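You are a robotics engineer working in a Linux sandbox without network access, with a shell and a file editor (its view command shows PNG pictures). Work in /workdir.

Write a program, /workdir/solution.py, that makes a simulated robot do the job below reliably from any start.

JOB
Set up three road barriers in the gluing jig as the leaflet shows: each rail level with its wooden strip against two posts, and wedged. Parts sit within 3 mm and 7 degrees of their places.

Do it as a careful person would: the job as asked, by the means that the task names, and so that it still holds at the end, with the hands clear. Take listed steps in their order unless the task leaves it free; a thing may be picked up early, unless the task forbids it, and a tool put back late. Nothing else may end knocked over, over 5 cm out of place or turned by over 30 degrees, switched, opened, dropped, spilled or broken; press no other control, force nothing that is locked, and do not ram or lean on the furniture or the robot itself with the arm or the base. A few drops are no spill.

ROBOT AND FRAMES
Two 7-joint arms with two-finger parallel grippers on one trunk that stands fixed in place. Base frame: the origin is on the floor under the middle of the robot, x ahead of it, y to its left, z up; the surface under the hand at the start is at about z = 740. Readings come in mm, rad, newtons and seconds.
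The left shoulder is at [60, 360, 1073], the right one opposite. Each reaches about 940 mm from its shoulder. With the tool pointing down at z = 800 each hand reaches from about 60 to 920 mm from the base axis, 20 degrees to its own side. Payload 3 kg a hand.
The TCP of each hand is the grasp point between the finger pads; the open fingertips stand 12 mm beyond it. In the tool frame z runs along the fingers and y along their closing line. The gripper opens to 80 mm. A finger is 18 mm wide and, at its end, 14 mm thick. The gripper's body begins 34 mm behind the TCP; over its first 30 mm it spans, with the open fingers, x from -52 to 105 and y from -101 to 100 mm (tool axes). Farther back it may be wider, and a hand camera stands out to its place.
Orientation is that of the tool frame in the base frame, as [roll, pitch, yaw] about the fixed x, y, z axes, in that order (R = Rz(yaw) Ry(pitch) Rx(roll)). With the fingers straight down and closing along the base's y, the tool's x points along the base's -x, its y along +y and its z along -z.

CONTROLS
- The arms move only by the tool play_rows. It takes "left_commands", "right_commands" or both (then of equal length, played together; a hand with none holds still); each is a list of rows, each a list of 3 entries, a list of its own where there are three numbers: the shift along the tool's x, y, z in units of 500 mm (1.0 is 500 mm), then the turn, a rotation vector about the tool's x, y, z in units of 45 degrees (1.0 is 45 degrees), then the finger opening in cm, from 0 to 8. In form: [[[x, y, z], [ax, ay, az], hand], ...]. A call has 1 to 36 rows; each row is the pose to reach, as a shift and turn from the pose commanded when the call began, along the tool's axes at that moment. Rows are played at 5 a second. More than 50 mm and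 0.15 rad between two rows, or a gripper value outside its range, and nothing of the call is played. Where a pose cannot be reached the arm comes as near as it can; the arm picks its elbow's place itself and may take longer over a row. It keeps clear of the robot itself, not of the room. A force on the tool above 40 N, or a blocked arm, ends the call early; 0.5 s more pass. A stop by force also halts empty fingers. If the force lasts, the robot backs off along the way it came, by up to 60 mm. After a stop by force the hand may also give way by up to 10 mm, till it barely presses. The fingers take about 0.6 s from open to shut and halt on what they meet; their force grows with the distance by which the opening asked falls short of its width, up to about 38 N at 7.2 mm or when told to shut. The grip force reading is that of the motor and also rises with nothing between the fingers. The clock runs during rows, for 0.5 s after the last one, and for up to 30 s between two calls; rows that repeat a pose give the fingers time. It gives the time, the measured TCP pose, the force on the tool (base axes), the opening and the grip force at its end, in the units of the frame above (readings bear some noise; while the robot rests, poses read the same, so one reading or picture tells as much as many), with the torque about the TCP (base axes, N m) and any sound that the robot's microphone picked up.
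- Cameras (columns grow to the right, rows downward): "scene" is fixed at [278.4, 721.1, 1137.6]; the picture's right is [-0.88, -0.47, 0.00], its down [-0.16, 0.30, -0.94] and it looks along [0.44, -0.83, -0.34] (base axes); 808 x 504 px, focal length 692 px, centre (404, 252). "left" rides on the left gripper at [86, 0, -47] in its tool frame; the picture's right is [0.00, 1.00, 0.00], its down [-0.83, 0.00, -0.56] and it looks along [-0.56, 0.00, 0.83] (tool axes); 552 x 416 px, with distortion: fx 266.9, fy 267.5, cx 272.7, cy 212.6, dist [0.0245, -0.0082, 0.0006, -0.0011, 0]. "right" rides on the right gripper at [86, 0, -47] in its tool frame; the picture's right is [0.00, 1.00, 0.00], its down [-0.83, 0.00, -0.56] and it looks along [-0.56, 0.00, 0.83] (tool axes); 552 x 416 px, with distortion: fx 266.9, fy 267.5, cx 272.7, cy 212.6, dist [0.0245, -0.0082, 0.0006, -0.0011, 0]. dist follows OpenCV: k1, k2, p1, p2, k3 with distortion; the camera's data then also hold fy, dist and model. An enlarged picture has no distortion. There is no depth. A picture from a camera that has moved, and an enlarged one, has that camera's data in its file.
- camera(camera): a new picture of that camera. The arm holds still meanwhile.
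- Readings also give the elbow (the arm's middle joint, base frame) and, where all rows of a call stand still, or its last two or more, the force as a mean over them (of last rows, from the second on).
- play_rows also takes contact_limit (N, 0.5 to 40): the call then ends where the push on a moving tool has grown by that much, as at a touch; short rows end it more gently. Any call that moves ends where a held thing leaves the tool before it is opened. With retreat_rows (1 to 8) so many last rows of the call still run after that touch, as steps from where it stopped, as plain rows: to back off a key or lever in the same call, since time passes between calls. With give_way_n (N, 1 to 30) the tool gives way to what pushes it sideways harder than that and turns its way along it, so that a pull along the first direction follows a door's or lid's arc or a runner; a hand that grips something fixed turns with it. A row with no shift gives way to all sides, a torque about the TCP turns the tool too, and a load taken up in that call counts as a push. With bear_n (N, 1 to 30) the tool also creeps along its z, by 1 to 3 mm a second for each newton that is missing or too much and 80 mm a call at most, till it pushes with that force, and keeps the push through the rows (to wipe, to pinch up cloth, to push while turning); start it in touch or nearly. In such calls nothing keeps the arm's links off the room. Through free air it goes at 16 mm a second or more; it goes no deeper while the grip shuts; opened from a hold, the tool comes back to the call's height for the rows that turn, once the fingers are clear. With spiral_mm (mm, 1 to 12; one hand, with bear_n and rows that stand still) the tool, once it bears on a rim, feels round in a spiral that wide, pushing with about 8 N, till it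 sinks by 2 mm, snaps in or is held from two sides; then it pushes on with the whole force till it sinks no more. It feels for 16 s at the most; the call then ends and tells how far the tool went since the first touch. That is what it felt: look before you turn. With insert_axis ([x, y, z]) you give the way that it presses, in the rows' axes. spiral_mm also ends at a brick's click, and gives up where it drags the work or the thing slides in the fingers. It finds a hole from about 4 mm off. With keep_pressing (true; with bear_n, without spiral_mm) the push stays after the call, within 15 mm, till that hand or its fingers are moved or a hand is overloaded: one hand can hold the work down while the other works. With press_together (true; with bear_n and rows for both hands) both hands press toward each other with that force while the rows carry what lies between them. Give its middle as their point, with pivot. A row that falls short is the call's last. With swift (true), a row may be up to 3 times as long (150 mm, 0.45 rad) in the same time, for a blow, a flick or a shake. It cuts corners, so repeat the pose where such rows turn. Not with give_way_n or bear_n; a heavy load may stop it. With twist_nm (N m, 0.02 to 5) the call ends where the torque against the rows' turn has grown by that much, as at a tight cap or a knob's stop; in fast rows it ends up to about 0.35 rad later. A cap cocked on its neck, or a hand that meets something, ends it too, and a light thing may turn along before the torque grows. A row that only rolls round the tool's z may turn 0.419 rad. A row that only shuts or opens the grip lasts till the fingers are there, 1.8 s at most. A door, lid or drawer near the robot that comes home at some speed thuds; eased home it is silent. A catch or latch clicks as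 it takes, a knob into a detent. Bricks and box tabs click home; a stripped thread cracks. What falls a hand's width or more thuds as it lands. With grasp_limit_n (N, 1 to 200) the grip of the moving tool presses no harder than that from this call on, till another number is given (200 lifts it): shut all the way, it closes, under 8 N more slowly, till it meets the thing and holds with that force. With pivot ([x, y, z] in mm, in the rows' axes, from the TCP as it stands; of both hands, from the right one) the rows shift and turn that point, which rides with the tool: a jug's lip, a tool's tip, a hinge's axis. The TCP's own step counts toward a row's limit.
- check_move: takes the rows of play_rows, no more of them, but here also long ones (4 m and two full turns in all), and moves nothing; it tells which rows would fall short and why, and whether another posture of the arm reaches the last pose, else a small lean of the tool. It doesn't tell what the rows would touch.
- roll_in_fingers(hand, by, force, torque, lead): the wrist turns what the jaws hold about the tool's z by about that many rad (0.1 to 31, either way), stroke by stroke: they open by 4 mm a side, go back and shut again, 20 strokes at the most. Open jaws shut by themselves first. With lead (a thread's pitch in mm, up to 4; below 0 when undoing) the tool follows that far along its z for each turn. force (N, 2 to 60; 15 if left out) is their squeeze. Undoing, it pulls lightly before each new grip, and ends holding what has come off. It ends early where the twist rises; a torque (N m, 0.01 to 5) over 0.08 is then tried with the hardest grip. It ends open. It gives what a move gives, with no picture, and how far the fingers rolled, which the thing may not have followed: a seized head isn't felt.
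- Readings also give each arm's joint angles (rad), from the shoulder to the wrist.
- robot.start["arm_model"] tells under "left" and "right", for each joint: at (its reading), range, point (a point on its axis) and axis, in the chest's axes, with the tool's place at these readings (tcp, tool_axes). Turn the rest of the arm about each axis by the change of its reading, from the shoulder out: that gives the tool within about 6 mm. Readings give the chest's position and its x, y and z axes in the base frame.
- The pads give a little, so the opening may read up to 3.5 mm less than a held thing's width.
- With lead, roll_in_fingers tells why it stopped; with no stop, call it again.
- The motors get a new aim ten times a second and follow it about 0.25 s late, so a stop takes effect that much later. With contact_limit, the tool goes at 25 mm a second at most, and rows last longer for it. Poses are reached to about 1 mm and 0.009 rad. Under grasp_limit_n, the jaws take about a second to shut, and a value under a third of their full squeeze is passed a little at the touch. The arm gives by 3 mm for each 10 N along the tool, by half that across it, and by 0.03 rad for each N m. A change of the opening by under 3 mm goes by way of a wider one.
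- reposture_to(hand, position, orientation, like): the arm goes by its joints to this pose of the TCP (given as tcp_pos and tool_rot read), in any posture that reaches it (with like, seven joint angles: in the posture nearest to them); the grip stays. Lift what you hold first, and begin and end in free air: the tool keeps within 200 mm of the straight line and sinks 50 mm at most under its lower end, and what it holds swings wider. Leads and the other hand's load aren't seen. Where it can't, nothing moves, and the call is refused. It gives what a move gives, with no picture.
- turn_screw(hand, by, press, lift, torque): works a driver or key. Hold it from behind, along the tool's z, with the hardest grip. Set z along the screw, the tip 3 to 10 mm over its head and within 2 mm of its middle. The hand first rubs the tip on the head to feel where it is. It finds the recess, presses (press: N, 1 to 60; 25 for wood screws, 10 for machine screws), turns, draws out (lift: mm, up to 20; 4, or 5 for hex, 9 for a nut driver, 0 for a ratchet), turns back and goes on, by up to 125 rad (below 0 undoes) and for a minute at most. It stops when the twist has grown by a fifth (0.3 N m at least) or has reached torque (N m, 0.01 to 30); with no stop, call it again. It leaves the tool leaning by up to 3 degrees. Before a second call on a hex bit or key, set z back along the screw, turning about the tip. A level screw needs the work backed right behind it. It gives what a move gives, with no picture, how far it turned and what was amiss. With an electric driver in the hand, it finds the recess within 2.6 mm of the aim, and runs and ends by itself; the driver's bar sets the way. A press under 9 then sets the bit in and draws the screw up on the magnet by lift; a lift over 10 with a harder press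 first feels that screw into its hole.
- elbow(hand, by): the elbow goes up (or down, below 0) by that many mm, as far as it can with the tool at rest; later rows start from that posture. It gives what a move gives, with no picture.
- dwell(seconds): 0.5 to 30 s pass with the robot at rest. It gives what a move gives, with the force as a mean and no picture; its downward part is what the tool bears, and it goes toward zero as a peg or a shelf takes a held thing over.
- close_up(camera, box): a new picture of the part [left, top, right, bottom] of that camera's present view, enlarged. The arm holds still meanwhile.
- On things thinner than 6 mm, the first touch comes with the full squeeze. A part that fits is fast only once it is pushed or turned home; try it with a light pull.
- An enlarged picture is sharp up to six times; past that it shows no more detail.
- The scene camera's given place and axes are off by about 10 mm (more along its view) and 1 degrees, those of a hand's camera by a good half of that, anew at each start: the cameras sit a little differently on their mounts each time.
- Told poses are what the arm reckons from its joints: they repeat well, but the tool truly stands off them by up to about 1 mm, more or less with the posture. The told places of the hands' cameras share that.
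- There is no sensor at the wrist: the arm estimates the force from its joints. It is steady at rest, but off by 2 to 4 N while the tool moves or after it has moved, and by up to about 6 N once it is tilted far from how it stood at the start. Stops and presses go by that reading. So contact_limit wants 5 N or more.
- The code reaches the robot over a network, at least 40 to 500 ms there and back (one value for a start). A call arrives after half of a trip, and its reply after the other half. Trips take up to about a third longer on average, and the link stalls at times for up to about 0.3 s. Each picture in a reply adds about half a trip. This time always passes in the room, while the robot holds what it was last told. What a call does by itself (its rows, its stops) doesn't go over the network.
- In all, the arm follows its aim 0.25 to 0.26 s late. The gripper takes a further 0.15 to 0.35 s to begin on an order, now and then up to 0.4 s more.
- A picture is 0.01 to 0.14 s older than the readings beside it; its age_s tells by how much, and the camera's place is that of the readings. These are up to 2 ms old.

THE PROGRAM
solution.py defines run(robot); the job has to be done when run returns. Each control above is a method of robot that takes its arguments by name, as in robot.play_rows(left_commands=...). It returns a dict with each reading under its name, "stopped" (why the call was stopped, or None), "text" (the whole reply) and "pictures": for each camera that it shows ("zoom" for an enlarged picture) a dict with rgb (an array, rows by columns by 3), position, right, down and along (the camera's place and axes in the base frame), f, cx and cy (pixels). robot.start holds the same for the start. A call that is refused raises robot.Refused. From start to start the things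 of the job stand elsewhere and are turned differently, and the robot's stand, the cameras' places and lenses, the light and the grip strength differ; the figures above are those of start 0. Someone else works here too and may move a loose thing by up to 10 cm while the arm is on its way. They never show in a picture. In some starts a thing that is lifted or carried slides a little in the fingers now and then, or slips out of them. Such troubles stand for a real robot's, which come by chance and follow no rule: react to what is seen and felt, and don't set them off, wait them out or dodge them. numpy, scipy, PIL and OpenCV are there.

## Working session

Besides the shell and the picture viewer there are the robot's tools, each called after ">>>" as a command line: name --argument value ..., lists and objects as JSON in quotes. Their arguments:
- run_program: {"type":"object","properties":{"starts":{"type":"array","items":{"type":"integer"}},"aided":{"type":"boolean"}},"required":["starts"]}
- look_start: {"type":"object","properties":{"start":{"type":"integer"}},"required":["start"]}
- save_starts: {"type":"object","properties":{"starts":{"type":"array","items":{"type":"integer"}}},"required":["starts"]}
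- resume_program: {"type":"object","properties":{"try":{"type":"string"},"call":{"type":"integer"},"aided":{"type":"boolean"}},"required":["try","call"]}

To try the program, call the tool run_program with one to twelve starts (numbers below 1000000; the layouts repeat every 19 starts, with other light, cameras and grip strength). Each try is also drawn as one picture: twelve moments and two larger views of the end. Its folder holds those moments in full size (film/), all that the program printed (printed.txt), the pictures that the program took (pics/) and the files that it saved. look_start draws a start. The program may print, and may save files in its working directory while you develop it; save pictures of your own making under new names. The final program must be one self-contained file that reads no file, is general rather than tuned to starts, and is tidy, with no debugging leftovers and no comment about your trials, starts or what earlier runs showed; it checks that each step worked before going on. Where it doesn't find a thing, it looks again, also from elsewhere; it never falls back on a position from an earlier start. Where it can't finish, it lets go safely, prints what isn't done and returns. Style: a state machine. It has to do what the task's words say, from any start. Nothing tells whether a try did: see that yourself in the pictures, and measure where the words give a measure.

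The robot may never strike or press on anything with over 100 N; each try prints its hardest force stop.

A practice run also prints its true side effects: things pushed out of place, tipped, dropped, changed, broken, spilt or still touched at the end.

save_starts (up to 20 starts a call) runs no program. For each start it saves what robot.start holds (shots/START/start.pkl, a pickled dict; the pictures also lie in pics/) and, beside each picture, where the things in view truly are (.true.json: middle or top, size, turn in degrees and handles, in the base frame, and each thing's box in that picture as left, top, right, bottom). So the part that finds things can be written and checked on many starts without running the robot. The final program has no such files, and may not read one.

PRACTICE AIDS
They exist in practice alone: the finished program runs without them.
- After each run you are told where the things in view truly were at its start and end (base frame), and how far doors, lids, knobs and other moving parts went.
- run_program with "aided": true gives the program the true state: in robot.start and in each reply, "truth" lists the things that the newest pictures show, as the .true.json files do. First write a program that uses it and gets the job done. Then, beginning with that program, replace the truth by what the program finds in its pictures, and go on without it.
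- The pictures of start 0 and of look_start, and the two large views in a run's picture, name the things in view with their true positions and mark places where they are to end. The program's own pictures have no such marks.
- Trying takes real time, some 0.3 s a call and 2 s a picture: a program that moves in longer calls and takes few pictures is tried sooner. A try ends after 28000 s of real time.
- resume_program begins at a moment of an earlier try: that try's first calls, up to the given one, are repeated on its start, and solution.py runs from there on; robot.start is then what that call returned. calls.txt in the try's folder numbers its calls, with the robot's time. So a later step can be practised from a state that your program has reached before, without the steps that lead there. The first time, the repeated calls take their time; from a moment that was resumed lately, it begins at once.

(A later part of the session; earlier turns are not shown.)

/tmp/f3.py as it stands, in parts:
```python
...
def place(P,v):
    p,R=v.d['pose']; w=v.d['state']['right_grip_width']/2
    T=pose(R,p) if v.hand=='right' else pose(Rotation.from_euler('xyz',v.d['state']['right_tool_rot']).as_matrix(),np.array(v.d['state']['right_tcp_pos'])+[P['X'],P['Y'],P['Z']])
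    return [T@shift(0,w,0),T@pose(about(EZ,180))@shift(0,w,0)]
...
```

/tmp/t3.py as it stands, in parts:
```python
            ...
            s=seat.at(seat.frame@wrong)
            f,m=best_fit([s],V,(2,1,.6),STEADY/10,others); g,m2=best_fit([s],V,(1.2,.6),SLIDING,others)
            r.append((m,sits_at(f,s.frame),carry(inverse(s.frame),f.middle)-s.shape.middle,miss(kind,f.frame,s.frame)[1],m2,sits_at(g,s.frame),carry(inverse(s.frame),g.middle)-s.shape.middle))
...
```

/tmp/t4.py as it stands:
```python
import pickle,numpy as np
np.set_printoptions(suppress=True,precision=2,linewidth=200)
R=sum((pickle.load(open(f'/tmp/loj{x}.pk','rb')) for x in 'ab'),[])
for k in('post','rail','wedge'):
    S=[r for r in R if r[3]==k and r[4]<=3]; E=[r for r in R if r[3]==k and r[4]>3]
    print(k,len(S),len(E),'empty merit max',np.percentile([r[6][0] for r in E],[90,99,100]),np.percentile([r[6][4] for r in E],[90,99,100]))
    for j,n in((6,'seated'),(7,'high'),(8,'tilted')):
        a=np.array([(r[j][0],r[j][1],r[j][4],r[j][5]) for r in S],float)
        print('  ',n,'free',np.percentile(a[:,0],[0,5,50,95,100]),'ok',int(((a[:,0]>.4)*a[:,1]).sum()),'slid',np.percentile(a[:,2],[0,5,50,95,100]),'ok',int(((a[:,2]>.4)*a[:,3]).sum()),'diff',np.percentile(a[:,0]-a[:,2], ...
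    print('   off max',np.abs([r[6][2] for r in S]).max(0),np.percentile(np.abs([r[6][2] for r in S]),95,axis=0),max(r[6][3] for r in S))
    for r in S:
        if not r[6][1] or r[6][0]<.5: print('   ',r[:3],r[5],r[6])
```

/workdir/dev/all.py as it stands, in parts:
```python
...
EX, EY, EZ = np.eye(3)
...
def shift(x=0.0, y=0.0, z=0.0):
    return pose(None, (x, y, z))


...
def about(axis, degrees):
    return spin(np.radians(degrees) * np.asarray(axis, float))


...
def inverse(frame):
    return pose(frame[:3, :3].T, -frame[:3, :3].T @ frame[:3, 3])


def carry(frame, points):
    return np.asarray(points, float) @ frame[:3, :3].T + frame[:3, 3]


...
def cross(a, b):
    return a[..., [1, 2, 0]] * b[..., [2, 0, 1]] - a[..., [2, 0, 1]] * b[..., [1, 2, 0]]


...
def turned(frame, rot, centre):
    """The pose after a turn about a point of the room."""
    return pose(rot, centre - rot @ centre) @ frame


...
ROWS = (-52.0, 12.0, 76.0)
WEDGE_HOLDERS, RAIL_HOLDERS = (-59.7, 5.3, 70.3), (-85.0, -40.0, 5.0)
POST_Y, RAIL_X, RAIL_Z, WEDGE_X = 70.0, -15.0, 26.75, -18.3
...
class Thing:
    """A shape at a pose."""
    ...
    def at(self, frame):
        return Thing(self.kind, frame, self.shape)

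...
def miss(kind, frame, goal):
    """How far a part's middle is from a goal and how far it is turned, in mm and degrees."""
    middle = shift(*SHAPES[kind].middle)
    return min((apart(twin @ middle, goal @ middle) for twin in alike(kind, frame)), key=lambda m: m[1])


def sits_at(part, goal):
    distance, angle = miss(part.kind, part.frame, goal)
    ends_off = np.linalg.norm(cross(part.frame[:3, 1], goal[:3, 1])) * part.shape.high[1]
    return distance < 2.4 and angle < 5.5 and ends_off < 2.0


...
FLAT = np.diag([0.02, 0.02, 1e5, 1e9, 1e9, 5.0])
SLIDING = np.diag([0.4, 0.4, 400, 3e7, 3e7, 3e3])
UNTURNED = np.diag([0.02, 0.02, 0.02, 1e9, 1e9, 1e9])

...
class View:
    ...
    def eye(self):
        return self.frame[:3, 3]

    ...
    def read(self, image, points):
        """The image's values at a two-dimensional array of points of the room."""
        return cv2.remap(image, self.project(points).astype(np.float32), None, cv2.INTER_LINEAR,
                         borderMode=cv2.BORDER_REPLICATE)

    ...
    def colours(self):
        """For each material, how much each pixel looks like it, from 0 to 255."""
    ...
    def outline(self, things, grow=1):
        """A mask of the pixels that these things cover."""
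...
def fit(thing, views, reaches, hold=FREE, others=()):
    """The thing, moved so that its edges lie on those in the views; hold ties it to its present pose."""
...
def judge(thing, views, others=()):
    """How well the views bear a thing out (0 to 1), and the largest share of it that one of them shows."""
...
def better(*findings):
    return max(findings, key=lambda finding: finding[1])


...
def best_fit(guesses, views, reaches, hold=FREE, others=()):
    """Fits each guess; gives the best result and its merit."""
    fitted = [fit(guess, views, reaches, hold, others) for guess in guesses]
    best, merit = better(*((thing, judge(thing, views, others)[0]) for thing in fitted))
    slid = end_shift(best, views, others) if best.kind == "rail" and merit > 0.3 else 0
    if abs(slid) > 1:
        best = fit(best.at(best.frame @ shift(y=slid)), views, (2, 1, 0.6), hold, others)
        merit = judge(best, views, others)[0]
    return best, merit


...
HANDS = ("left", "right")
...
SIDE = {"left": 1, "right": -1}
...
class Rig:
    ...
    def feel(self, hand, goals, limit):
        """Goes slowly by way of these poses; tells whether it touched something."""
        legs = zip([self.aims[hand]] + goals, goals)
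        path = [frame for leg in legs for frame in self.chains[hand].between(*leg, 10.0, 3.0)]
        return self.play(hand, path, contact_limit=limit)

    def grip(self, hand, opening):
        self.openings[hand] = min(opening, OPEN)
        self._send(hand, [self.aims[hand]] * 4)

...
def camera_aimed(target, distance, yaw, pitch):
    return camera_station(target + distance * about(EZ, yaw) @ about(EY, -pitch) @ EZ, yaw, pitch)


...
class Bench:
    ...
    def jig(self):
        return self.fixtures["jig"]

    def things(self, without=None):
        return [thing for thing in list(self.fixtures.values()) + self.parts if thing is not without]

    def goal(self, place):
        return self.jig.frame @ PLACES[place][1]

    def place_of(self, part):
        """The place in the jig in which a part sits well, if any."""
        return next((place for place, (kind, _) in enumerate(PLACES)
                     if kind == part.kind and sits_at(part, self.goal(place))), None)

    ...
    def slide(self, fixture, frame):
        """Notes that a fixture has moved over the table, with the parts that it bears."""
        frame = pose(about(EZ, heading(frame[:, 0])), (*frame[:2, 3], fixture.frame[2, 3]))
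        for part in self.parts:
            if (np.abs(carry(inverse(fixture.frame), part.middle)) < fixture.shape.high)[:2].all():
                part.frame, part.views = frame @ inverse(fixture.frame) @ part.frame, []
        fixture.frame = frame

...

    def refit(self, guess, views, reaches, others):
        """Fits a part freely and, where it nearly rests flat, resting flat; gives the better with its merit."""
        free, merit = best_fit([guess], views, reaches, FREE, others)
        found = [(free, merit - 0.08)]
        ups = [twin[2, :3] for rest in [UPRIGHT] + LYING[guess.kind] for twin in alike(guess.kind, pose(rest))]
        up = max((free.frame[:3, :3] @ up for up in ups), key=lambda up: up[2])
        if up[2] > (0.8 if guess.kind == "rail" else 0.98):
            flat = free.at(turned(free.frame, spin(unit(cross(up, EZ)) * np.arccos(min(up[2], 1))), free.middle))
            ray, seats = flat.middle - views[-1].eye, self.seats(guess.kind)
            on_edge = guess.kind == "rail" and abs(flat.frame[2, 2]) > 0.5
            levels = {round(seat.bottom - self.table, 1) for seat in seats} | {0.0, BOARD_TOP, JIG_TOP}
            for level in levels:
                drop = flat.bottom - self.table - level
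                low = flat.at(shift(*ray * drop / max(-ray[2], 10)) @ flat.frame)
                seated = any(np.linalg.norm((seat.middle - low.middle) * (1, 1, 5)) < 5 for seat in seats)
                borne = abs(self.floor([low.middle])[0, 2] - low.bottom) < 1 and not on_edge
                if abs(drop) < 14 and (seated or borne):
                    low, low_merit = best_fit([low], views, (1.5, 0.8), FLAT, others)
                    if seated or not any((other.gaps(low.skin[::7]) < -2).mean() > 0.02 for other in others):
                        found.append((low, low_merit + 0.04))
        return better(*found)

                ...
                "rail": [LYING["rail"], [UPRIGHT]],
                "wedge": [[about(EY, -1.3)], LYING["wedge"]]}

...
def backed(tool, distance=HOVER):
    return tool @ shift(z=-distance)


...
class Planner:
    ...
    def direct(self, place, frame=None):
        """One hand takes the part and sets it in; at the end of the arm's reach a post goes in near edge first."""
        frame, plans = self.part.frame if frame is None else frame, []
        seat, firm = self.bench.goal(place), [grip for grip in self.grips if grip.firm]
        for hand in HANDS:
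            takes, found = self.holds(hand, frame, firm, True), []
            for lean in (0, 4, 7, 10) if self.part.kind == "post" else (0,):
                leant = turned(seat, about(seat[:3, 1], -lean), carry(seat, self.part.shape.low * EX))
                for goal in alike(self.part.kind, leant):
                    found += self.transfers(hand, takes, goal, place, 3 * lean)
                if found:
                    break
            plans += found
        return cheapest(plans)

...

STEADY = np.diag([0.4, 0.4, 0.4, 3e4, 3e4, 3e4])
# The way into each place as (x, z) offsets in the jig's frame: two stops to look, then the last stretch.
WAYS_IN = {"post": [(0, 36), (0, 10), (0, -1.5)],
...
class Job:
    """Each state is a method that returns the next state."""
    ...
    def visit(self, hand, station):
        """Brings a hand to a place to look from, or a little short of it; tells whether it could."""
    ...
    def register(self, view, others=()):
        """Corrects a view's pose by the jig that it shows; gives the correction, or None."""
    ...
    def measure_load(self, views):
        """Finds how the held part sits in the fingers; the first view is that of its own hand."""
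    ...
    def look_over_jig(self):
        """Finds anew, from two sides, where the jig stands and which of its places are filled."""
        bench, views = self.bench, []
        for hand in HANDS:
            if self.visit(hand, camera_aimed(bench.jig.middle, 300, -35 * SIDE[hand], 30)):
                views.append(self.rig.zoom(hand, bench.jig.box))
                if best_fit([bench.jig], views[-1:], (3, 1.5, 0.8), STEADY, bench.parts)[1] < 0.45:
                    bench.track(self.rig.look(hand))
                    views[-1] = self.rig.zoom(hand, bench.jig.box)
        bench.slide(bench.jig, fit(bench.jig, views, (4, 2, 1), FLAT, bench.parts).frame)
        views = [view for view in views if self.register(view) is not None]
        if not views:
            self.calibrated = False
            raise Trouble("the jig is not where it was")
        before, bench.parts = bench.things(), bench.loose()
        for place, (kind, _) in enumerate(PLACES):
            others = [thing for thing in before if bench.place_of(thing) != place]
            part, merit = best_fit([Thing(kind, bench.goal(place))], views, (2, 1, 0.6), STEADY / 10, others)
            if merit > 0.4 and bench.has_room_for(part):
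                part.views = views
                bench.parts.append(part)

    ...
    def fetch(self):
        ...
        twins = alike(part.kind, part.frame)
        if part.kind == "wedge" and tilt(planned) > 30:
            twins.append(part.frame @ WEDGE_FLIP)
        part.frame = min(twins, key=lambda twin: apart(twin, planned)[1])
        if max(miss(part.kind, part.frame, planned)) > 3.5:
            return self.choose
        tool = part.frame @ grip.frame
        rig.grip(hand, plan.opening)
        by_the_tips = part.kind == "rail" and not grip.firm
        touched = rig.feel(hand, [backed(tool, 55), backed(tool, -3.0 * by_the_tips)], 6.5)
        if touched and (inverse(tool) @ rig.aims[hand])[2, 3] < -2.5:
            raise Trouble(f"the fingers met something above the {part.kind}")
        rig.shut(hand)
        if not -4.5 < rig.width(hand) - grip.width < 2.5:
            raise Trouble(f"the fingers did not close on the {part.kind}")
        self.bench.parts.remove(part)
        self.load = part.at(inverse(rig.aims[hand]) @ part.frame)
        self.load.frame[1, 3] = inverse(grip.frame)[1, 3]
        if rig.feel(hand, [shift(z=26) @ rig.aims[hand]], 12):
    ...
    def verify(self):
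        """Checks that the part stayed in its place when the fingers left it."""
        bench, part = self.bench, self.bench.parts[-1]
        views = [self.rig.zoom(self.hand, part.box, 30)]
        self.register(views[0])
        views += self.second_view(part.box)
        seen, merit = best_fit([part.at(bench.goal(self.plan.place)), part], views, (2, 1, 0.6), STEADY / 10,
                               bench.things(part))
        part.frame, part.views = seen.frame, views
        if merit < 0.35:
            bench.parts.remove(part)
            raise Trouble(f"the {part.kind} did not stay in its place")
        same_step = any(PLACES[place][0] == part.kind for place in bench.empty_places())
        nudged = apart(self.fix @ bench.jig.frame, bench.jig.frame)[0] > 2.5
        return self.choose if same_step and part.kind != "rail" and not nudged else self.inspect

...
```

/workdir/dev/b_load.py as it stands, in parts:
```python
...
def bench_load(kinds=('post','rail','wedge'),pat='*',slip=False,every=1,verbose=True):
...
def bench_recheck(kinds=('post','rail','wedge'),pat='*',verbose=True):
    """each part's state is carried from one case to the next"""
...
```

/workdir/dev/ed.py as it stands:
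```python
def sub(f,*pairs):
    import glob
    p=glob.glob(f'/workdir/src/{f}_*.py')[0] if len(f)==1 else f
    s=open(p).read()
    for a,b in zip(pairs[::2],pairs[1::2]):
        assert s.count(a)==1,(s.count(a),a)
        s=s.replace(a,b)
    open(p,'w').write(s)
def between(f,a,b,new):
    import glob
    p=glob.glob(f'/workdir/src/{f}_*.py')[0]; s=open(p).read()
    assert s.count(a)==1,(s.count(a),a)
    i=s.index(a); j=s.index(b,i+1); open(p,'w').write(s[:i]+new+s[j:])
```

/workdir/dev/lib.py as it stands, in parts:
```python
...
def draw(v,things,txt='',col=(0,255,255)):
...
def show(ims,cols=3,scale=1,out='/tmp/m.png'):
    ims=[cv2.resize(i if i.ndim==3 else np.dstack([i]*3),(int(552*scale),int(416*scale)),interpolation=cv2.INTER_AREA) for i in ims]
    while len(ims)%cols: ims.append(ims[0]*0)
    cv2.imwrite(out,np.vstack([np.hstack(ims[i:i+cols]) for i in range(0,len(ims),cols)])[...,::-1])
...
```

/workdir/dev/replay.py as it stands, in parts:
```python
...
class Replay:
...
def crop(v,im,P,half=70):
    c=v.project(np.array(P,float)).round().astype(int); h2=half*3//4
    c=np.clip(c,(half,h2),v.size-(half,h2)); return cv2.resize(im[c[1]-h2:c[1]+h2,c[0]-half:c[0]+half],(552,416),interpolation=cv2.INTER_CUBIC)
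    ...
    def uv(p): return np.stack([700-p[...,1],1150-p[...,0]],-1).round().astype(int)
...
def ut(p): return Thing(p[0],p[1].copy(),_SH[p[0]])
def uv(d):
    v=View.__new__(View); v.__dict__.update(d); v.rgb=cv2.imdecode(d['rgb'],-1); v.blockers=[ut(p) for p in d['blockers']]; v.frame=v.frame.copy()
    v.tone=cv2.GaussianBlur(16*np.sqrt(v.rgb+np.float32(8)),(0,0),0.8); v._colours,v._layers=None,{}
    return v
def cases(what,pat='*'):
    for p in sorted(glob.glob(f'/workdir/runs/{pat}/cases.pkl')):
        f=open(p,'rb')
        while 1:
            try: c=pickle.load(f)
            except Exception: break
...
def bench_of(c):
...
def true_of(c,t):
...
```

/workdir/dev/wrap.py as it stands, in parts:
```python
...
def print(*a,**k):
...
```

```bash
cd /workdir; export OMP_NUM_THREADS=1; cat > /tmp/e1.py <<'EOF'
exec(open('/workdir/dev/ed.py').read())
sub('b','''HOLDERS = (''','''# How a part may come to rest short of its seat, in the frame of its place.
PERCHES = {"post": [shift(z=4)] + [turned(np.eye(4), about(axis, 7), 19.6 * cross(axis, EZ)) for axis in (EX, EY, -EX, -EY)],
           "rail": [shift(z=5), shift(z=12)] + [turned(np.eye(4), about(EX, 3.4 * way), -105 * way * EY) for way in (-1, 1)],
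           "wedge": [shift(z=z) for z in (4, 9, 14)]}
HOLDERS = (''',
'''    distance, angle = miss(part.kind, part.frame, goal)
    ends_off = np.linalg.norm(cross(part.frame[:3, 1], goal[:3, 1])) * part.shape.high[1]
    return distance < 2.4 and angle < 5.5 and ends_off < 2.0
''','''    """Whether a part is down in its seat; there the forks leave a rail no play along its length."""
    off = (carry(inverse(goal), part.middle) - part.shape.middle) * (1, 0.4 if part.kind == "rail" else 1, 1)
    ends_off = np.linalg.norm(cross(part.frame[:3, 1], goal[:3, 1])) * part.shape.high[1]
    return np.linalg.norm(off) < 2.4 and miss(part.kind, part.frame, goal)[1] < 5.5 and ends_off < 2.6
''')
sub('c','''UNTURNED =''','''STEADY = np.diag([0.4, 0.4, 0.4, 3e4, 3e4, 3e4])
UNTURNED =''')
sub('f','''    def refit(self''','''    def find_in(self, seat, views, others):
        """The part that the views show in or on a seat, and its merit; a close call goes to the seat."""
        seated, merit = best_fit([seat], views, (1.5, 1, 0.6), SLIDING, others)
        guesses = [seat] + [seat.at(seat.frame @ perch) for perch in PERCHES[seat.kind] if merit > 0.1]
        return better((seated, merit + 0.06), best_fit(guesses, views, (2, 1, 0.6), STEADY / 10, others))

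    def refit(self''')
sub('h','''STEADY = np.diag([0.4, 0.4, 0.4, 3e4, 3e4, 3e4])
''','',
'''            part, merit = best_fit([Thing(kind, bench.goal(place))], views, (2, 1, 0.6), STEADY / 10, others)
            if merit > 0.4 and''','''            part, merit = bench.find_in(Thing(kind, bench.goal(place)), views, others)
            if merit > 0.45 and''',
'''        seen, merit = best_fit([part.at(bench.goal(self.plan.place)), part], views, (2, 1, 0.6), STEADY / 10,
                               bench.things(part))
''','''        seen, merit = bench.find_in(part.at(bench.goal(self.plan.place)), views, bench.things(part))
''','''        if merit < 0.35:
            bench.parts.remove''','''        if merit < 0.4:
            bench.parts.remove''')
EOF
python3 /tmp/e1.py
sed -i 's/f,m=best_fit(\[s\],V,(2,1,.6),STEADY\/10,others);/f,m=b.find_in(s,V,others);/' /tmp/t3.py
time (python3 /tmp/t3.py '017*' a & python3 /tmp/t3.py '01[56]*' b; wait); python3 /tmp/t4.py
```

```text
post 358 62 empty merit max [0. 0. 0.] [0. 0. 0.]
   seated free [0.64 0.67 0.73 0.78 0.81] ok 358 slid [0.63 0.67 0.72 0.78 0.8 ] ok 358 diff [-0.02 -0.    0.01  0.02  0.05]
   high free [0.47 0.51 0.59 0.78 0.81] ok 195 slid [0.48 0.51 0.56 0.64 0.68] ok 358 diff [-0.04 -0.02  0.02  0.17  0.21]
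   tilted free [0.57 0.61 0.66 0.7  0.72] ok 156 slid [0.53 0.55 0.6  0.64 0.65] ok 358 diff [0.   0.02 0.06 0.1  0.13]
   off max [0.57 0.6  1.26] [0.43 0.46 0.89] 0.6323698453491745
rail 105 105 empty merit max [0. 0. 0.] [0. 0. 0.]
   seated free [0.63 0.68 0.78 0.87 0.88] ok 104 slid [0.6  0.65 0.77 0.87 0.88] ok 105 diff [-0.01  0.    0.01  0.05  0.06]
   high free [0.41 0.49 0.74 0.87 0.88] ok 4 slid [0.18 0.39 0.63 0.78 0.81] ok 57 diff [-0.22  0.03  0.09  0.26  0.66]
   tilted free [0.4  0.44 0.52 0.61 0.69] ok 81 slid [0.37 0.43 0.51 0.56 0.58] ok 104 diff [-0.08 -0.01  0.02  0.08  0.12]
   off max [0.65 0.58 2.5 ] [0.52 0.47 1.84] 1.3506155549106305
    ['017_7', 595, 8] 2 (np.float64(0.6402230864688169), np.False_, array([ 0.14, -0.17,  2.5 ]), np.float64(0.8895054914896396), np.float64(0.6197127182079487), np.True_, array([ 0.58, -0.14,  0.  ]))
wedge 36 174 empty merit max [0. 0. 0.] [0. 0. 0.]
   seated free [0.68 0.72 0.86 0.87 0.88] ok 36 slid [0.67 0.71 0.85 0.87 0.87] ok 36 diff [-0.01 -0.    0.    0.01  0.01]
   high free [0.68 0.72 0.86 0.87 0.88] ok 0 slid [0.44 0.48 0.53 0.64 0.67] ok 36 diff [0.14 0.15 0.32 0.39 0.44]
   tilted free [0.31 0.33 0.37 0.51 0.74] ok 2 slid [0.27 0.28 0.34 0.36 0.38] ok 0 diff [-0.03  0.    0.02  0.22  0.4 ]
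   off max [0.85 0.41 0.68] [0.79 0.36 0.6 ] 0.8026860973353536Traceback (most recent call last):
  File "/tmp/e1.py", line 2, in <module>
    sub('b','''HOLDERS = (''','''# How a part may come to rest short of its seat, in the frame of its place.
    ~~~^^^^^^^^^^^^^^^^^^^^^^^^^^^^^^^^^^^^^^^^^^^^^^^^^^^^^^^^^^^^^^^^^^^^^^^^^^^^^^^^^^^^^^^^^^^^^^^^^^^^^
    PERCHES = {"post": [shift(z=4)] + [turned(np.eye(4), about(axis, 7), 19.6 * cross(axis, EZ)) for axis in (EX, EY, -EX, -EY)],
    ^^^^^^^^^^^^^^^^^^^^^^^^^^^^^^^^^^^^^^^^^^^^^^^^^^^^^^^^^^^^^^^^^^^^^^^^^^^^^^^^^^^^^^^^^^^^^^^^^^^^^^^^^^^^^^^^^^^^^^^^^^^^^
    ...<9 lines>...
        return np.linalg.norm(off) < 2.4 and miss(part.kind, part.frame, goal)[1] < 5.5 and ends_off < 2.6
        ^^^^^^^^^^^^^^^^^^^^^^^^^^^^^^^^^^^^^^^^^^^^^^^^^^^^^^^^^^^^^^^^^^^^^^^^^^^^^^^^^^^^^^^^^^^^^^^^^^
    ''')
    ^^^^
  File "<string>", line 6, in sub
AssertionError: (2, 'HOLDERS = (')
Traceback (most recent call last):
  File "/tmp/t3.py", line 16, in <module>
    f,m=b.find_in(s,V,others); g,m2=best_fit([s],V,(1.2,.6),SLIDING,others)
        ^^^^^^^^^
AttributeError: 'Bench' object has no attribute 'find_in'
Traceback (most recent call last):
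  File "/tmp/t3.py", line 16, in <module>
    f,m=b.find_in(s,V,others); g,m2=best_fit([s],V,(1.2,.6),SLIDING,others)
        ^^^^^^^^^
AttributeError: 'Bench' object has no attribute 'find_in'

real	0m2.195s
user	0m3.119s
sys	0m0.588s
```

```bash
cd /workdir; export OMP_NUM_THREADS=1; python3 - <<'EOF'
s=open('/tmp/e1.py').read()
s=s.replace("""sub('b','''HOLDERS = (''',""","""sub('b','''HOLDERS = ([''',""").replace("""HOLDERS = (''',
'''    distance""","""HOLDERS = ([''',
'''    distance""")
exec(s)
EOF
time (python3 /tmp/t3.py '017*' a & python3 /tmp/t3.py '01[56]*' b; wait); python3 /tmp/t4.py
```

```text
post 358 62 empty merit max [0.06 0.06 0.06] [0. 0. 0.]
   seated free [0.69 0.73 0.78 0.84 0.86] ok 358 slid [0.63 0.67 0.72 0.78 0.8 ] ok 358 diff [0.05 0.06 0.06 0.06 0.08]
   high free [0.64 0.67 0.73 0.78 0.81] ok 1 slid [0.48 0.51 0.56 0.64 0.68] ok 358 diff [0.06 0.11 0.16 0.21 0.26]
   tilted free [0.64 0.66 0.72 0.78 0.8 ] ok 3 slid [0.53 0.55 0.6  0.64 0.65] ok 358 diff [0.06 0.08 0.13 0.18 0.21]
   off max [0.54 0.47 0.  ] [0.41 0.4  0.  ] 0.38628422358941594
rail 105 105 empty merit max [0.06 0.06 0.06] [0. 0. 0.]
   seated free [0.69 0.7  0.83 0.93 0.94] ok 104 slid [0.6  0.65 0.77 0.87 0.88] ok 105 diff [0.05 0.05 0.06 0.07 0.1 ]
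   high free [0.64 0.67 0.79 0.87 0.88] ok 8 slid [0.18 0.39 0.63 0.78 0.81] ok 67 diff [0.03 0.06 0.14 0.48 0.67]
   tilted free [0.64 0.67 0.78 0.87 0.88] ok 1 slid [0.37 0.43 0.51 0.56 0.58] ok 104 diff [0.11 0.14 0.31 0.39 0.4 ]
   off max [1.13 0.47 2.97] [0.76 0.42 0.  ] 1.278338045146222
    ['017_7', 510, 8] 2 (np.float64(0.7086565024719597), np.False_, array([-0.38, -0.13,  2.97]), np.float64(1.1168656231594658), np.float64(0.6531764678706629), np.True_, array([ 0.35, -0.14,  0.  ]))
wedge 36 174 empty merit max [0.06 0.06 0.06] [0. 0. 0.]
   seated free [0.74 0.77 0.91 0.93 0.93] ok 36 slid [0.67 0.71 0.85 0.87 0.87] ok 36 diff [0.05 0.06 0.06 0.07 0.07]
   high free [0.68 0.73 0.86 0.87 0.88] ok 0 slid [0.44 0.48 0.53 0.64 0.67] ok 36 diff [0.14 0.16 0.32 0.39 0.44]
   tilted free [0.36 0.39 0.42 0.51 0.74] ok 12 slid [0.27 0.28 0.34 0.36 0.38] ok 0 diff [0.05 0.05 0.08 0.22 0.4 ]
   off max [0.78 0.43 0.  ] [0.76 0.36 0.  ] 0.22952007416260214
real	6m7.215s
user	10m19.551s
sys	0m1.106s
```

```bash
cd /workdir; export OMP_NUM_THREADS=1; rm -f /tmp/m.png; cat > /tmp/t5.py <<'EOF'
exec(open('/workdir/dev/b_load.py').read())
C=list(cases('look_over_jig','017*7')); ims=[]
for a,c in zip(C,C[1:]):
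    if c['n']!=510: continue
    job=Job.__new__(Job); job.bench=b=bench_of(c); V=[uv(a['views'][0]),uv(c['views'][0])]
    b.slide(b.jig, fit(b.jig, V, (4, 2, 1), FLAT, b.parts).frame)
    V=[v for v in V if job.register(v) is not None]
    others=[t for t in b.things() if b.place_of(t)!=8]
    seat=Thing('rail',b.goal(8)); f,m=b.find_in(seat,V,others); print(true_of(c,seat),seat.middle,f.middle)
    for v in V: ims+=[v.rgb,crop(v,draw(v,[seat]),seat.middle,90),crop(v,draw(v,[f]),seat.middle,90)]
show(ims,3)
EOF
python3 /tmp/t5.py
```

```text
{'name': 'large barrier rail', 'centre': [573.0, -70.0, 784.0], 'size': [210.0, 7.0, 21.0], 'yaw': 90.0, 'tilt': 180, 'foot_top_z': [773.0, 794.0]} [573.18 -69.4  784.39] [572.8  -69.53 787.36]
```

View /tmp/m.png

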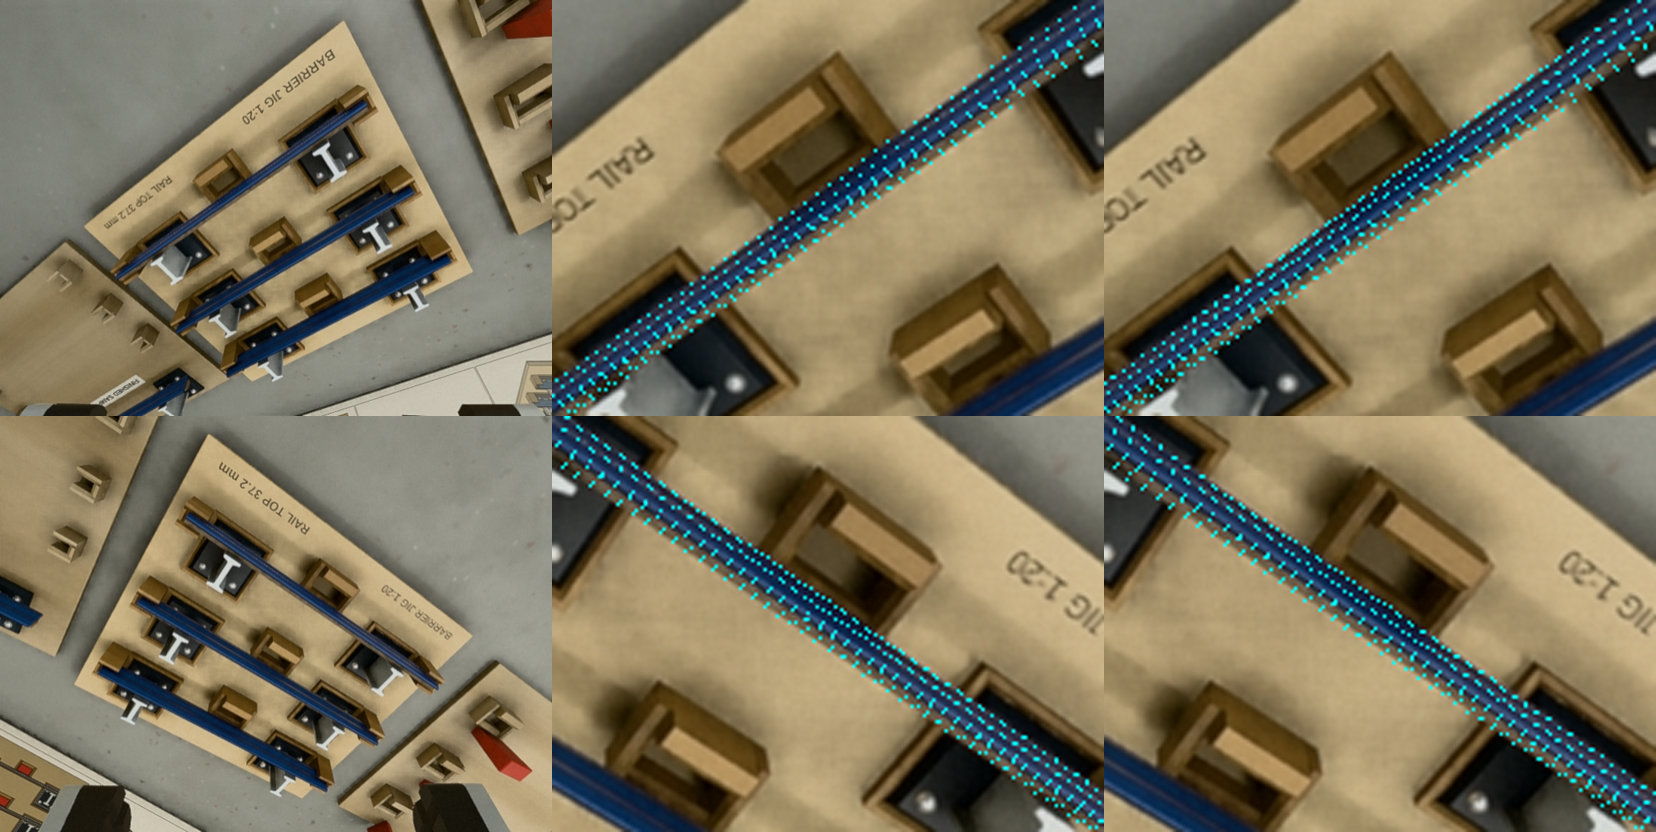

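```bash
cd /workdir; export OMP_NUM_THREADS=1; rm -f /tmp/m.png; python3 - <<'EOF'
exec(open('/workdir/dev/ed.py').read())
sub('h','''        for hand in HANDS:
            if self.visit(hand, camera_aimed(bench.jig.middle, 300, -35 * SIDE[hand], 30)):''',
'''        for hand, pitch in zip(HANDS, (47, 28)):
            if self.visit(hand, camera_aimed(bench.jig.middle, 300, -35 * SIDE[hand], pitch)):''',
'''        by_the_tips = part.kind == "rail" and not grip.firm
        touched = rig.feel(hand, [backed(tool, 55), backed(tool, -3.0 * by_the_tips)], 6.5)
''','''        by_the_tips = part.kind == "rail" and not grip.firm
        touched = rig.feel(hand, [backed(tool, back) for back in [55, 4.5, 3, 1.5, 0] + [-1.5, -3] * by_the_tips], 6.5)
''')
sub('g','about(EY, -1.3)','about(EY, -0.7)')
EOF
cat > /tmp/t5.py <<'EOF'
exec(open('/workdir/dev/b_load.py').read())
ims=[]
for c in cases('load','017*8'):
    if c['n'] not in (404,409): continue
    job=Job.__new__(Job); job.bench=b=bench_of(c); job.load=ut(c['load']); V=[uv(v) for v in c['views']]
    s=job.measure_load(V); print(true_of(c,s),s.middle)
    for v in V: ims+=[draw(v,[s]),v.colours['blue'],np.dstack([v.colours['dark'],v.outline(v.blockers)*100,v.colours['dark']])]
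show(ims,3,.9)
EOF
python3 /tmp/t5.py
```

```text
{'name': 'large barrier rail', 'centre': [463.0, 4.0, 894.0], 'size': [210.0, 7.0, 21.0], 'yaw': -90.0, 'tilt': 45, 'foot_top_z': [884.0, 904.0]} [463.74   2.13 894.75]
{'name': 'large barrier rail', 'centre': [463.0, 4.0, 894.0], 'size': [210.0, 7.0, 21.0], 'yaw': -90.0, 'tilt': 45, 'foot_top_z': [884.0, 904.0]} [462.18   0.82 893.02]
```

View /tmp/m.png

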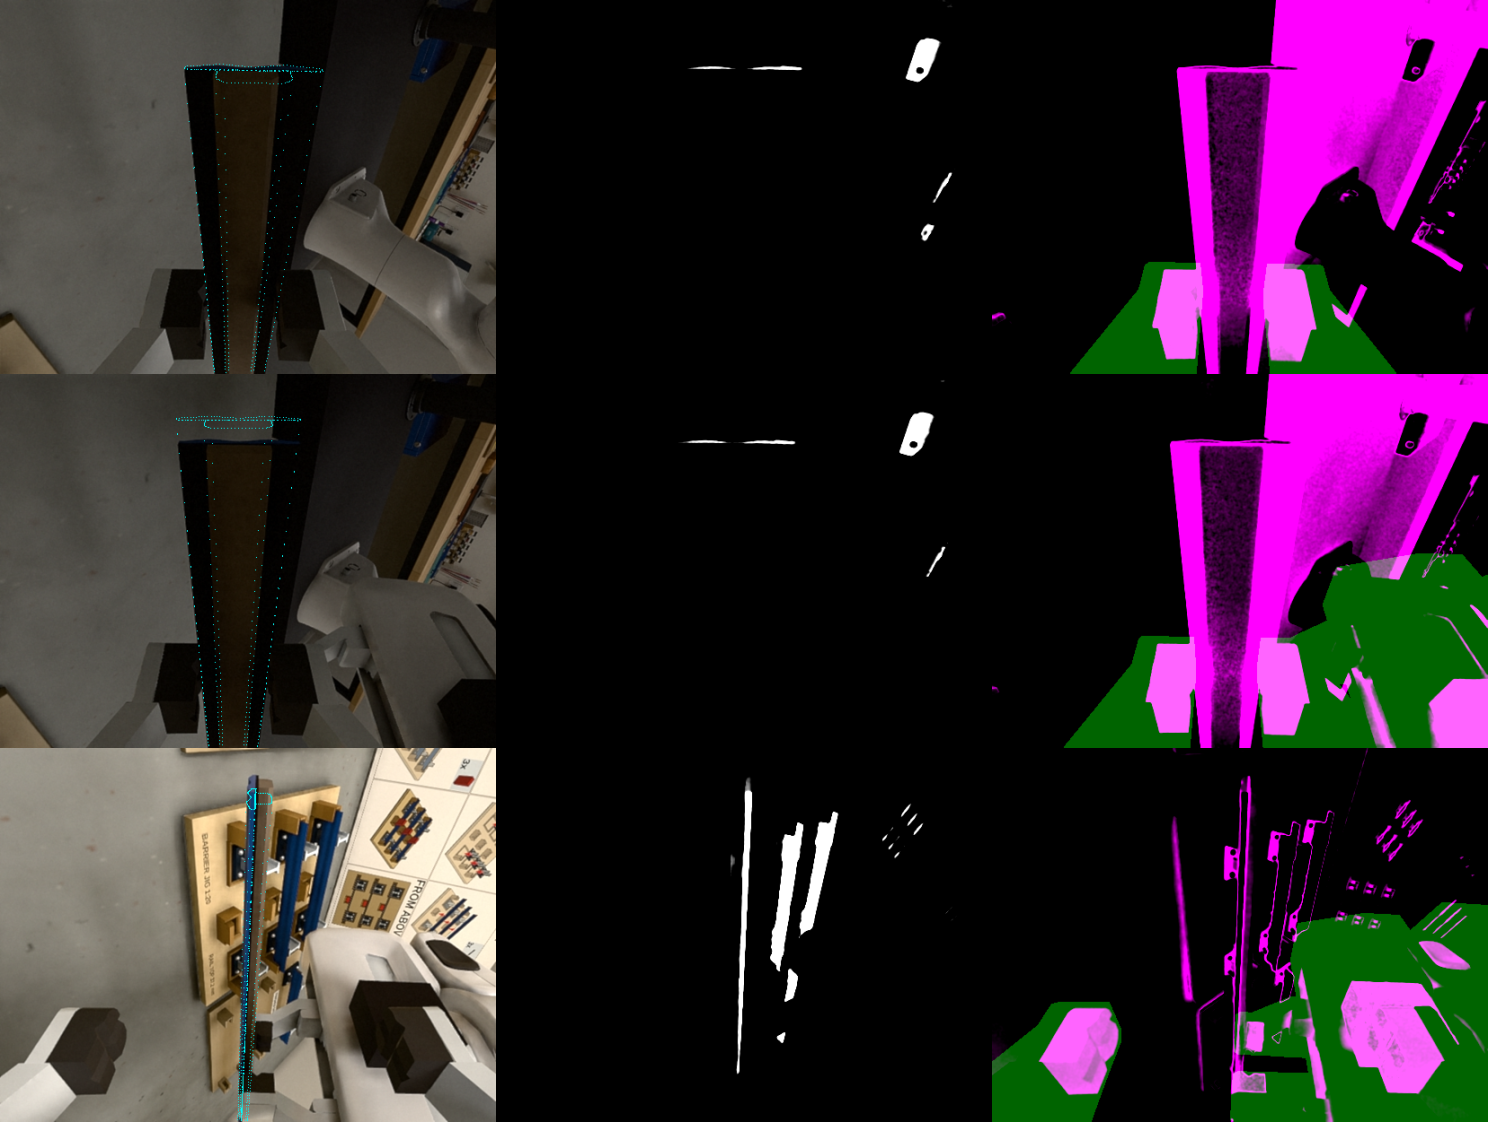

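```bash
cd /workdir; export OMP_NUM_THREADS=1; rm -rf /tmp/srcA; cp -r src /tmp/srcA; python3 - <<'EOF'
exec(open('/workdir/dev/ed.py').read())
sub('c','''        best = fit(best.at(best.frame @ shift(y=slid)), views, (2, 1, 0.6), hold, others)
        merit = judge(best, views, others)[0]
    return best, merit''','''        other = fit(best.at(best.frame @ shift(y=slid)), views, (2, 1, 0.6), hold, others)
        other_merit = judge(other, views, others)[0]
        if other_merit > merit - 0.02:
            return other, other_merit
    return best, merit''')
EOF
cat > /tmp/t6.py <<'EOF'
exec(open('/workdir/dev/b_load.py').read())
bench_load(('rail',),'01[67]*'); bench_load(('rail',),'01[67]*',slip=True); bench_recheck(('rail',),'01[67]*')
EOF
(SRC=/tmp/srcA python3 /tmp/t6.py > /tmp/A.txt 2>&1 & python3 /tmp/t6.py > /tmp/B.txt 2>&1; wait); cat /tmp/A.txt; echo ======; cat /tmp/B.txt
```

```text
unregistered 016_1 323
   016_5 285 rail 2 [-0.2  5.6  0.7] 1.3 0.8
   016_5 291 rail 2 [ 0.3  2.9 -0.3] 0.0 0.82
   016_5 320 rail 2 [ 0.6 10.5 -0.3] 0.3 0.81
   016_5 331 rail 2 [-1.1  2.3  0.8] 0.6 0.91
unregistered 016_6 344
   016_7 424 rail 2 [-0.5  2.2  1.2] 0.6 0.68
   017_2 410 rail 1 [-0.3 -0.5  0.2] 5.6 0.84
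   017_8 404 rail 1 [ 0.9 -2.4  0.7] 0.1 0.77
('rail', 1) 9 bias [-0.27  0.02  0.04] d med 0.82 p90 1.93 bad 2 tilt p90 3.3 merit min 0.77 med 0.88
('rail', 2) 105 bias [ 0.02 -0.13  0.2 ] d med 0.74 p90 1.59 bad 5 tilt p90 1.0 merit min 0.68 med 0.85
s 84
unregistered 016_1 323
   016_5 331 rail 2 [-1.1  2.3  0.8] 0.6 0.91
   016_5 344 rail 2 [-0.8  6.4 -0. ] 0.4 0.82
   016_6 340 rail 1 [-7.1  0.8  7.1] 0.0 0.84
unregistered 016_6 344
   016_7 434 rail 2 [-0.2  5.8 -1. ] 0.1 0.7
   017_2 410 rail 1 [-2.2 -1.7 -1.4] 5.6 0.82
   017_2 415 rail 2 [-0.6 -5.1 -0.1] 4.6 0.61
   017_8 369 rail 2 [-0.2  0.   3.3] 0.9 0.68
('rail', 1) 9 bias [-0.02  0.14 -0.38] d med 1.26 p90 4.50 bad 2 tilt p90 3.3 merit min 0.81 med 0.84
('rail', 2) 73 bias [-0.01 -0.12  0.17] d med 0.79 p90 1.85 bad 5 tilt p90 0.8 merit min 0.61 med 0.85
s 125
   016_1 55 rail True doubt 1 [ -5.9 158.4  -2.5] tilt 90 90.0 0.37
   016_1 74 rail False doubt 1 [ -5.9 158.4  -2.5] tilt 90 90.0 0.0
   016_1 242 rail True  1 [-0.2  3.   1.3] tilt 0 0.0 0.69
   016_1 244 rail True  3 [-0.5  3.9  1.3] tilt 0 0.0 0.84
   016_1 246 rail True  3 [-0.2  3.6  1.3] tilt 0 0.0 0.84
   016_1 278 rail True  2 [-0.4  3.4  1.3] tilt 0 2.0 0.65
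   016_5 51 rail True doubt 1 [ 61.5 118.4  12.1] tilt 90 4.0 0.43
   016_5 69 rail False doubt 1 [ 61.5 118.4  12.1] tilt 90 4.0 0.0
   016_5 224 rail True  2 [0.2 0.3 0.9] tilt 0 0.0 0.5
   016_5 231 rail True  2 [0.1 0.3 0.9] tilt 0 0.0 0.55
   016_5 261 rail True  2 [0.  1.  0.9] tilt 0 0.0 0.48
   016_5 265 rail True  2 [ 0.5  0.1 -3.4] tilt 93 1.4 0.97
   016_5 307 rail True  2 [ 0.8 -0.1 -3.3] tilt 93 1.4 0.9
   016_6 54 rail True  2 [-0.4 -0.8  4.3] tilt 2 1.8 0.86
   016_6 55 rail True doubt 1 [ 33.5 169.   -2.8] tilt 90 90.0 0.45
   016_6 79 rail False doubt 1 [ 33.5 169.   -2.8] tilt 90 90.0 0.0
   016_6 262 rail True  2 [-1.8 -5.3  3.9] tilt 2 2.0 0.76
   016_6 264 rail True  2 [-0.4 -0.4  4.3] tilt 2 1.8 0.62
   016_6 296 rail True  1 [ 0.7 -5.2 -2.6] tilt 15 15.2 0.82
   016_6 298 rail True  2 [-1.3 -3.2  1. ] tilt 0 0.0 0.83
   016_7 56 rail True  2 [-0.4 -0.2  3.3] tilt 1 0.7 0.83
   016_7 57 rail True doubt 1 [-16.1 151.7  -3. ] tilt 90 90.0 0.44
   016_7 77 rail False doubt 1 [-16.1 151.7  -3. ] tilt 90 90.0 0.01
   016_7 251 rail True  3 [-0.2  4.1  0.8] tilt 0 0.0 0.45
   016_7 258 rail True  3 [0.  2.7 0.8] tilt 0 0.0 0.42
   016_7 265 rail True  3 [-0.1  0.2  0.8] tilt 0 0.0 0.43
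   016_7 272 rail True  3 [-0.2  0.3  0.8] tilt 0 0.0 0.42
   016_7 279 rail True  3 [-0.1  0.1  0.8] tilt 0 0.0 0.42
   016_7 286 rail True  3 [0.2 0.4 0.8] tilt 0 0.0 0.44
   016_7 293 rail True doubt 1 [ 1.8 -0.7 -2.1] tilt 12 12.2 0.69
   016_7 300 rail True  3 [-0.4  3.4  0.8] tilt 0 0.0 0.5
   016_7 307 rail True  3 [-0.2  2.9  0.8] tilt 0 0.0 0.41
   016_7 314 rail True  3 [-0.   0.   0.8] tilt 0 0.0 0.42
   016_7 321 rail True  3 [-0.  -0.1  0.8] tilt 0 0.0 0.41
   016_7 328 rail True  3 [0.1 0.6 0.8] tilt 0 0.0 0.41
   016_7 330 rail True  3 [-0.1  1.9  0.8] tilt 0 0.0 0.49
   016_7 332 rail True  3 [-0.   2.4  0.8] tilt 0 0.0 0.48
   016_7 366 rail True  3 [-0.3  1.4  0.8] tilt 0 0.0 0.46
   016_7 374 rail True  3 [-0.4  3.   0.8] tilt 0 0.0 0.44
   016_7 380 rail True  1 [ 2.1 -0.6 -2.4] tilt 13 13.3 0.8
   016_7 382 rail True  2 [ 1.5 -3.2  1. ] tilt 8 8.3 0.71
   016_7 388 rail True  3 [-0.3  0.5  0.8] tilt 0 0.0 0.46
   016_7 394 rail True doubt 1 [ 1.6 -0.9 -3.5] tilt 13 12.6 0.69
   016_7 400 rail True doubt 1 [ 2.1  0.9 -2.6] tilt 14 14.0 0.73
   016_7 406 rail True  2 [-0.2  0.2  0.8] tilt 0 0.0 0.44
   016_7 410 rail True  2 [-0.4  0.2  0.8] tilt 0 0.0 0.43
   016_7 412 rail True  2 [-0.3  0.2  0.8] tilt 0 0.0 0.55
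   017_5 117 rail True doubt 1 [-13.8 166.2  -3. ] tilt 90 90.0 0.36
   017_5 144 rail False doubt 1 [-13.8 166.2  -3. ] tilt 90 90.0 0.0
   017_8 117 rail True doubt 1 [ 25.6 158.3  -3.3] tilt 90 90.0 0.38
   017_8 146 rail False doubt 1 [ 25.6 158.3  -3.3] tilt 90 90.0 0.0
('rail', False) 72 bias [0.21 0.47 0.81] d med 0.98 p90 3.40 bad 9 merit min 0.36 med 0.84
('rail', True) 62 bias [-0.08  0.61  0.81] d med 1.50 p90 3.81 bad 18 merit min 0.41 med 0.70
s 101
======
unregistered 016_1 323
   016_5 291 rail 2 [ 0.3  2.9 -0.3] 0.0 0.82
   016_5 320 rail 2 [ 0.5 10.5 -0.3] 0.3 0.81
   016_5 331 rail 2 [-1.1  2.3  0.8] 0.6 0.91
unregistered 016_6 344
   016_7 424 rail 2 [-0.5  2.2  1.2] 0.6 0.68
   017_2 410 rail 1 [-0.3 -0.5  0.2] 5.6 0.84
   017_5 396 rail 2 [0.4 7.7 0. ] 0.2 0.79
('rail', 1) 9 bias [-0.27  0.02  0.04] d med 0.67 p90 1.25 bad 1 tilt p90 3.3 merit min 0.83 med 0.88
('rail', 2) 105 bias [ 0.03 -0.13  0.2 ] d med 0.74 p90 1.59 bad 5 tilt p90 0.9 merit min 0.68 med 0.85
s 79
unregistered 016_1 323
   016_5 331 rail 2 [-1.1  2.3  0.8] 0.6 0.91
   016_5 344 rail 2 [-0.8  6.4 -0. ] 0.4 0.82
   016_6 340 rail 1 [-7.1  0.8  7.1] 0.0 0.84
unregistered 016_6 344
   016_7 434 rail 2 [-0.2  5.8 -1. ] 0.1 0.7
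   017_2 410 rail 1 [-2.2 -1.7 -1.4] 5.6 0.82
   017_2 415 rail 2 [-0.7 -0.5 -0.1] 4.9 0.79
   017_8 369 rail 2 [-0.2  0.   3.3] 0.9 0.68
('rail', 1) 9 bias [-0.02 -0.03 -0.38] d med 1.26 p90 4.50 bad 2 tilt p90 3.3 merit min 0.82 med 0.84
('rail', 2) 73 bias [-0.01 -0.11  0.17] d med 0.78 p90 1.69 bad 5 tilt p90 0.8 merit min 0.68 med 0.86
s 133
   016_1 55 rail True doubt 1 [ -9.5 158.3  -2.5] tilt 90 90.0 0.37
   016_1 74 rail False doubt 1 [ -9.5 158.3  -2.5] tilt 90 90.0 0.0
   016_1 244 rail True  3 [-0.5  3.9  1.3] tilt 0 0.0 0.84
   016_1 246 rail True  3 [-0.2  3.6  1.3] tilt 0 0.0 0.84
   016_5 51 rail True doubt 1 [ 60.9 118.3  12.1] tilt 90 4.0 0.42
   016_5 69 rail False doubt 1 [ 60.9 118.3  12.1] tilt 90 4.0 0.0
   016_5 224 rail True  2 [0.2 0.3 0.9] tilt 0 0.0 0.5
   016_5 231 rail True  2 [0.1 0.3 0.9] tilt 0 0.0 0.55
   016_5 261 rail True  2 [0.  1.  0.9] tilt 0 0.0 0.48
   016_5 265 rail True  2 [ 0.5  0.1 -3.4] tilt 93 1.4 0.97
   016_5 307 rail True  2 [ 0.8 -0.1 -3.3] tilt 93 1.4 0.9
   016_6 54 rail True  2 [-0.4 -0.8  4.3] tilt 2 1.8 0.86
   016_6 55 rail True doubt 1 [ 38.6 156.6 -14.4] tilt 20 19.7 0.64
   016_6 79 rail False doubt 1 [ 38.6 156.6 -14.4] tilt 20 19.7 0.0
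   016_6 262 rail True  2 [-1.8 -5.3  3.9] tilt 2 2.0 0.76
   016_6 264 rail True  2 [-0.4 -0.4  4.3] tilt 2 1.8 0.62
   016_6 296 rail True  1 [ 0.7 -5.2 -2.6] tilt 15 15.2 0.82
   016_6 298 rail True  2 [-1.3 -3.2  1. ] tilt 0 0.0 0.83
   016_7 56 rail True  2 [-0.4 -0.2  3.3] tilt 1 0.7 0.83
   016_7 57 rail True doubt 1 [-11.4 139.6 -15.7] tilt 19 18.9 0.56
   016_7 251 rail True  3 [-0.2  4.1  0.8] tilt 0 0.0 0.45
   016_7 255 rail True  1 [  5.8  -2.2 -12.8] tilt 57 57.1 0.81
   016_7 258 rail True doubt 1 [ 2.2 -1.3 -2.5] tilt 14 13.7 0.68
   016_7 265 rail True  2 [-0.1  0.2  0.8] tilt 0 0.0 0.43
   016_7 272 rail True  2 [-0.2  0.3  0.8] tilt 0 0.0 0.42
   016_7 279 rail True  2 [-0.1  0.   0.8] tilt 0 0.0 0.42
   016_7 286 rail True doubt 1 [ 2.3 -1.4 -3.2] tilt 14 13.9 0.72
   016_7 293 rail True doubt 1 [ 1.9 -0.7 -2.8] tilt 13 12.6 0.72
   016_7 300 rail True  3 [-0.4  3.3  0.8] tilt 0 0.0 0.49
   016_7 307 rail True  3 [-0.   0.2  0.8] tilt 0 0.0 0.44
   016_7 314 rail True  3 [-0.1  2.6  0.8] tilt 0 0.0 0.47
   016_7 321 rail True  3 [-0.  -0.   0.8] tilt 0 0.0 0.41
   016_7 328 rail True  3 [0.1 0.7 0.8] tilt 0 0.0 0.42
   016_7 330 rail True  1 [ 1.9 -0.4 -4. ] tilt 12 12.5 0.77
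   016_7 332 rail True  2 [1.9 1.6 0.5] tilt 12 12.2 0.72
   016_7 366 rail True  3 [-0.3  1.4  0.8] tilt 0 0.0 0.46
   016_7 374 rail True  3 [ 1.8 -2.3 -4.3] tilt 14 14.1 0.8
   016_7 376 rail True  3 [ 1.8 -2.6 -4.3] tilt 14 14.1 0.58
   016_7 378 rail True  3 [ 2.2 -2.8 -4.3] tilt 14 14.1 0.44
   016_7 380 rail True  3 [ 2.2 -3.1 -4.3] tilt 14 14.1 0.79
   016_7 382 rail True  3 [ 2.8 -3.3 -4.3] tilt 14 14.1 0.67
   016_7 388 rail True  3 [-0.3  1.3  0.8] tilt 0 0.0 0.47
   016_7 394 rail True doubt 1 [ 1.9 -1.1 -2. ] tilt 14 14.2 0.68
   016_7 400 rail True doubt 1 [ 2.1  0.8 -2.6] tilt 14 14.0 0.73
   016_7 406 rail True  2 [-0.2 -0.   0.8] tilt 0 0.0 0.45
   016_7 410 rail True  2 [-0.4  0.2  0.8] tilt 0 0.0 0.43
   016_7 412 rail True  2 [-0.3  0.2  0.8] tilt 0 0.0 0.55
   017_5 117 rail True doubt 1 [-13.8 166.2  -3. ] tilt 90 90.0 0.36
   017_5 144 rail False doubt 1 [-13.8 166.2  -3. ] tilt 90 90.0 0.0
   017_8 117 rail True doubt 1 [-13.5 160.4  -3.3] tilt 90 90.0 0.4
   017_8 146 rail False doubt 1 [-13.5 160.4  -3.3] tilt 90 90.0 0.0
('rail', False) 72 bias [0.19 0.47 0.81] d med 0.98 p90 4.32 bad 10 merit min 0.36 med 0.84
('rail', True) 62 bias [0.04 0.25 0.81] d med 1.57 p90 5.09 bad 21 merit min 0.41 med 0.72
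s 104
```

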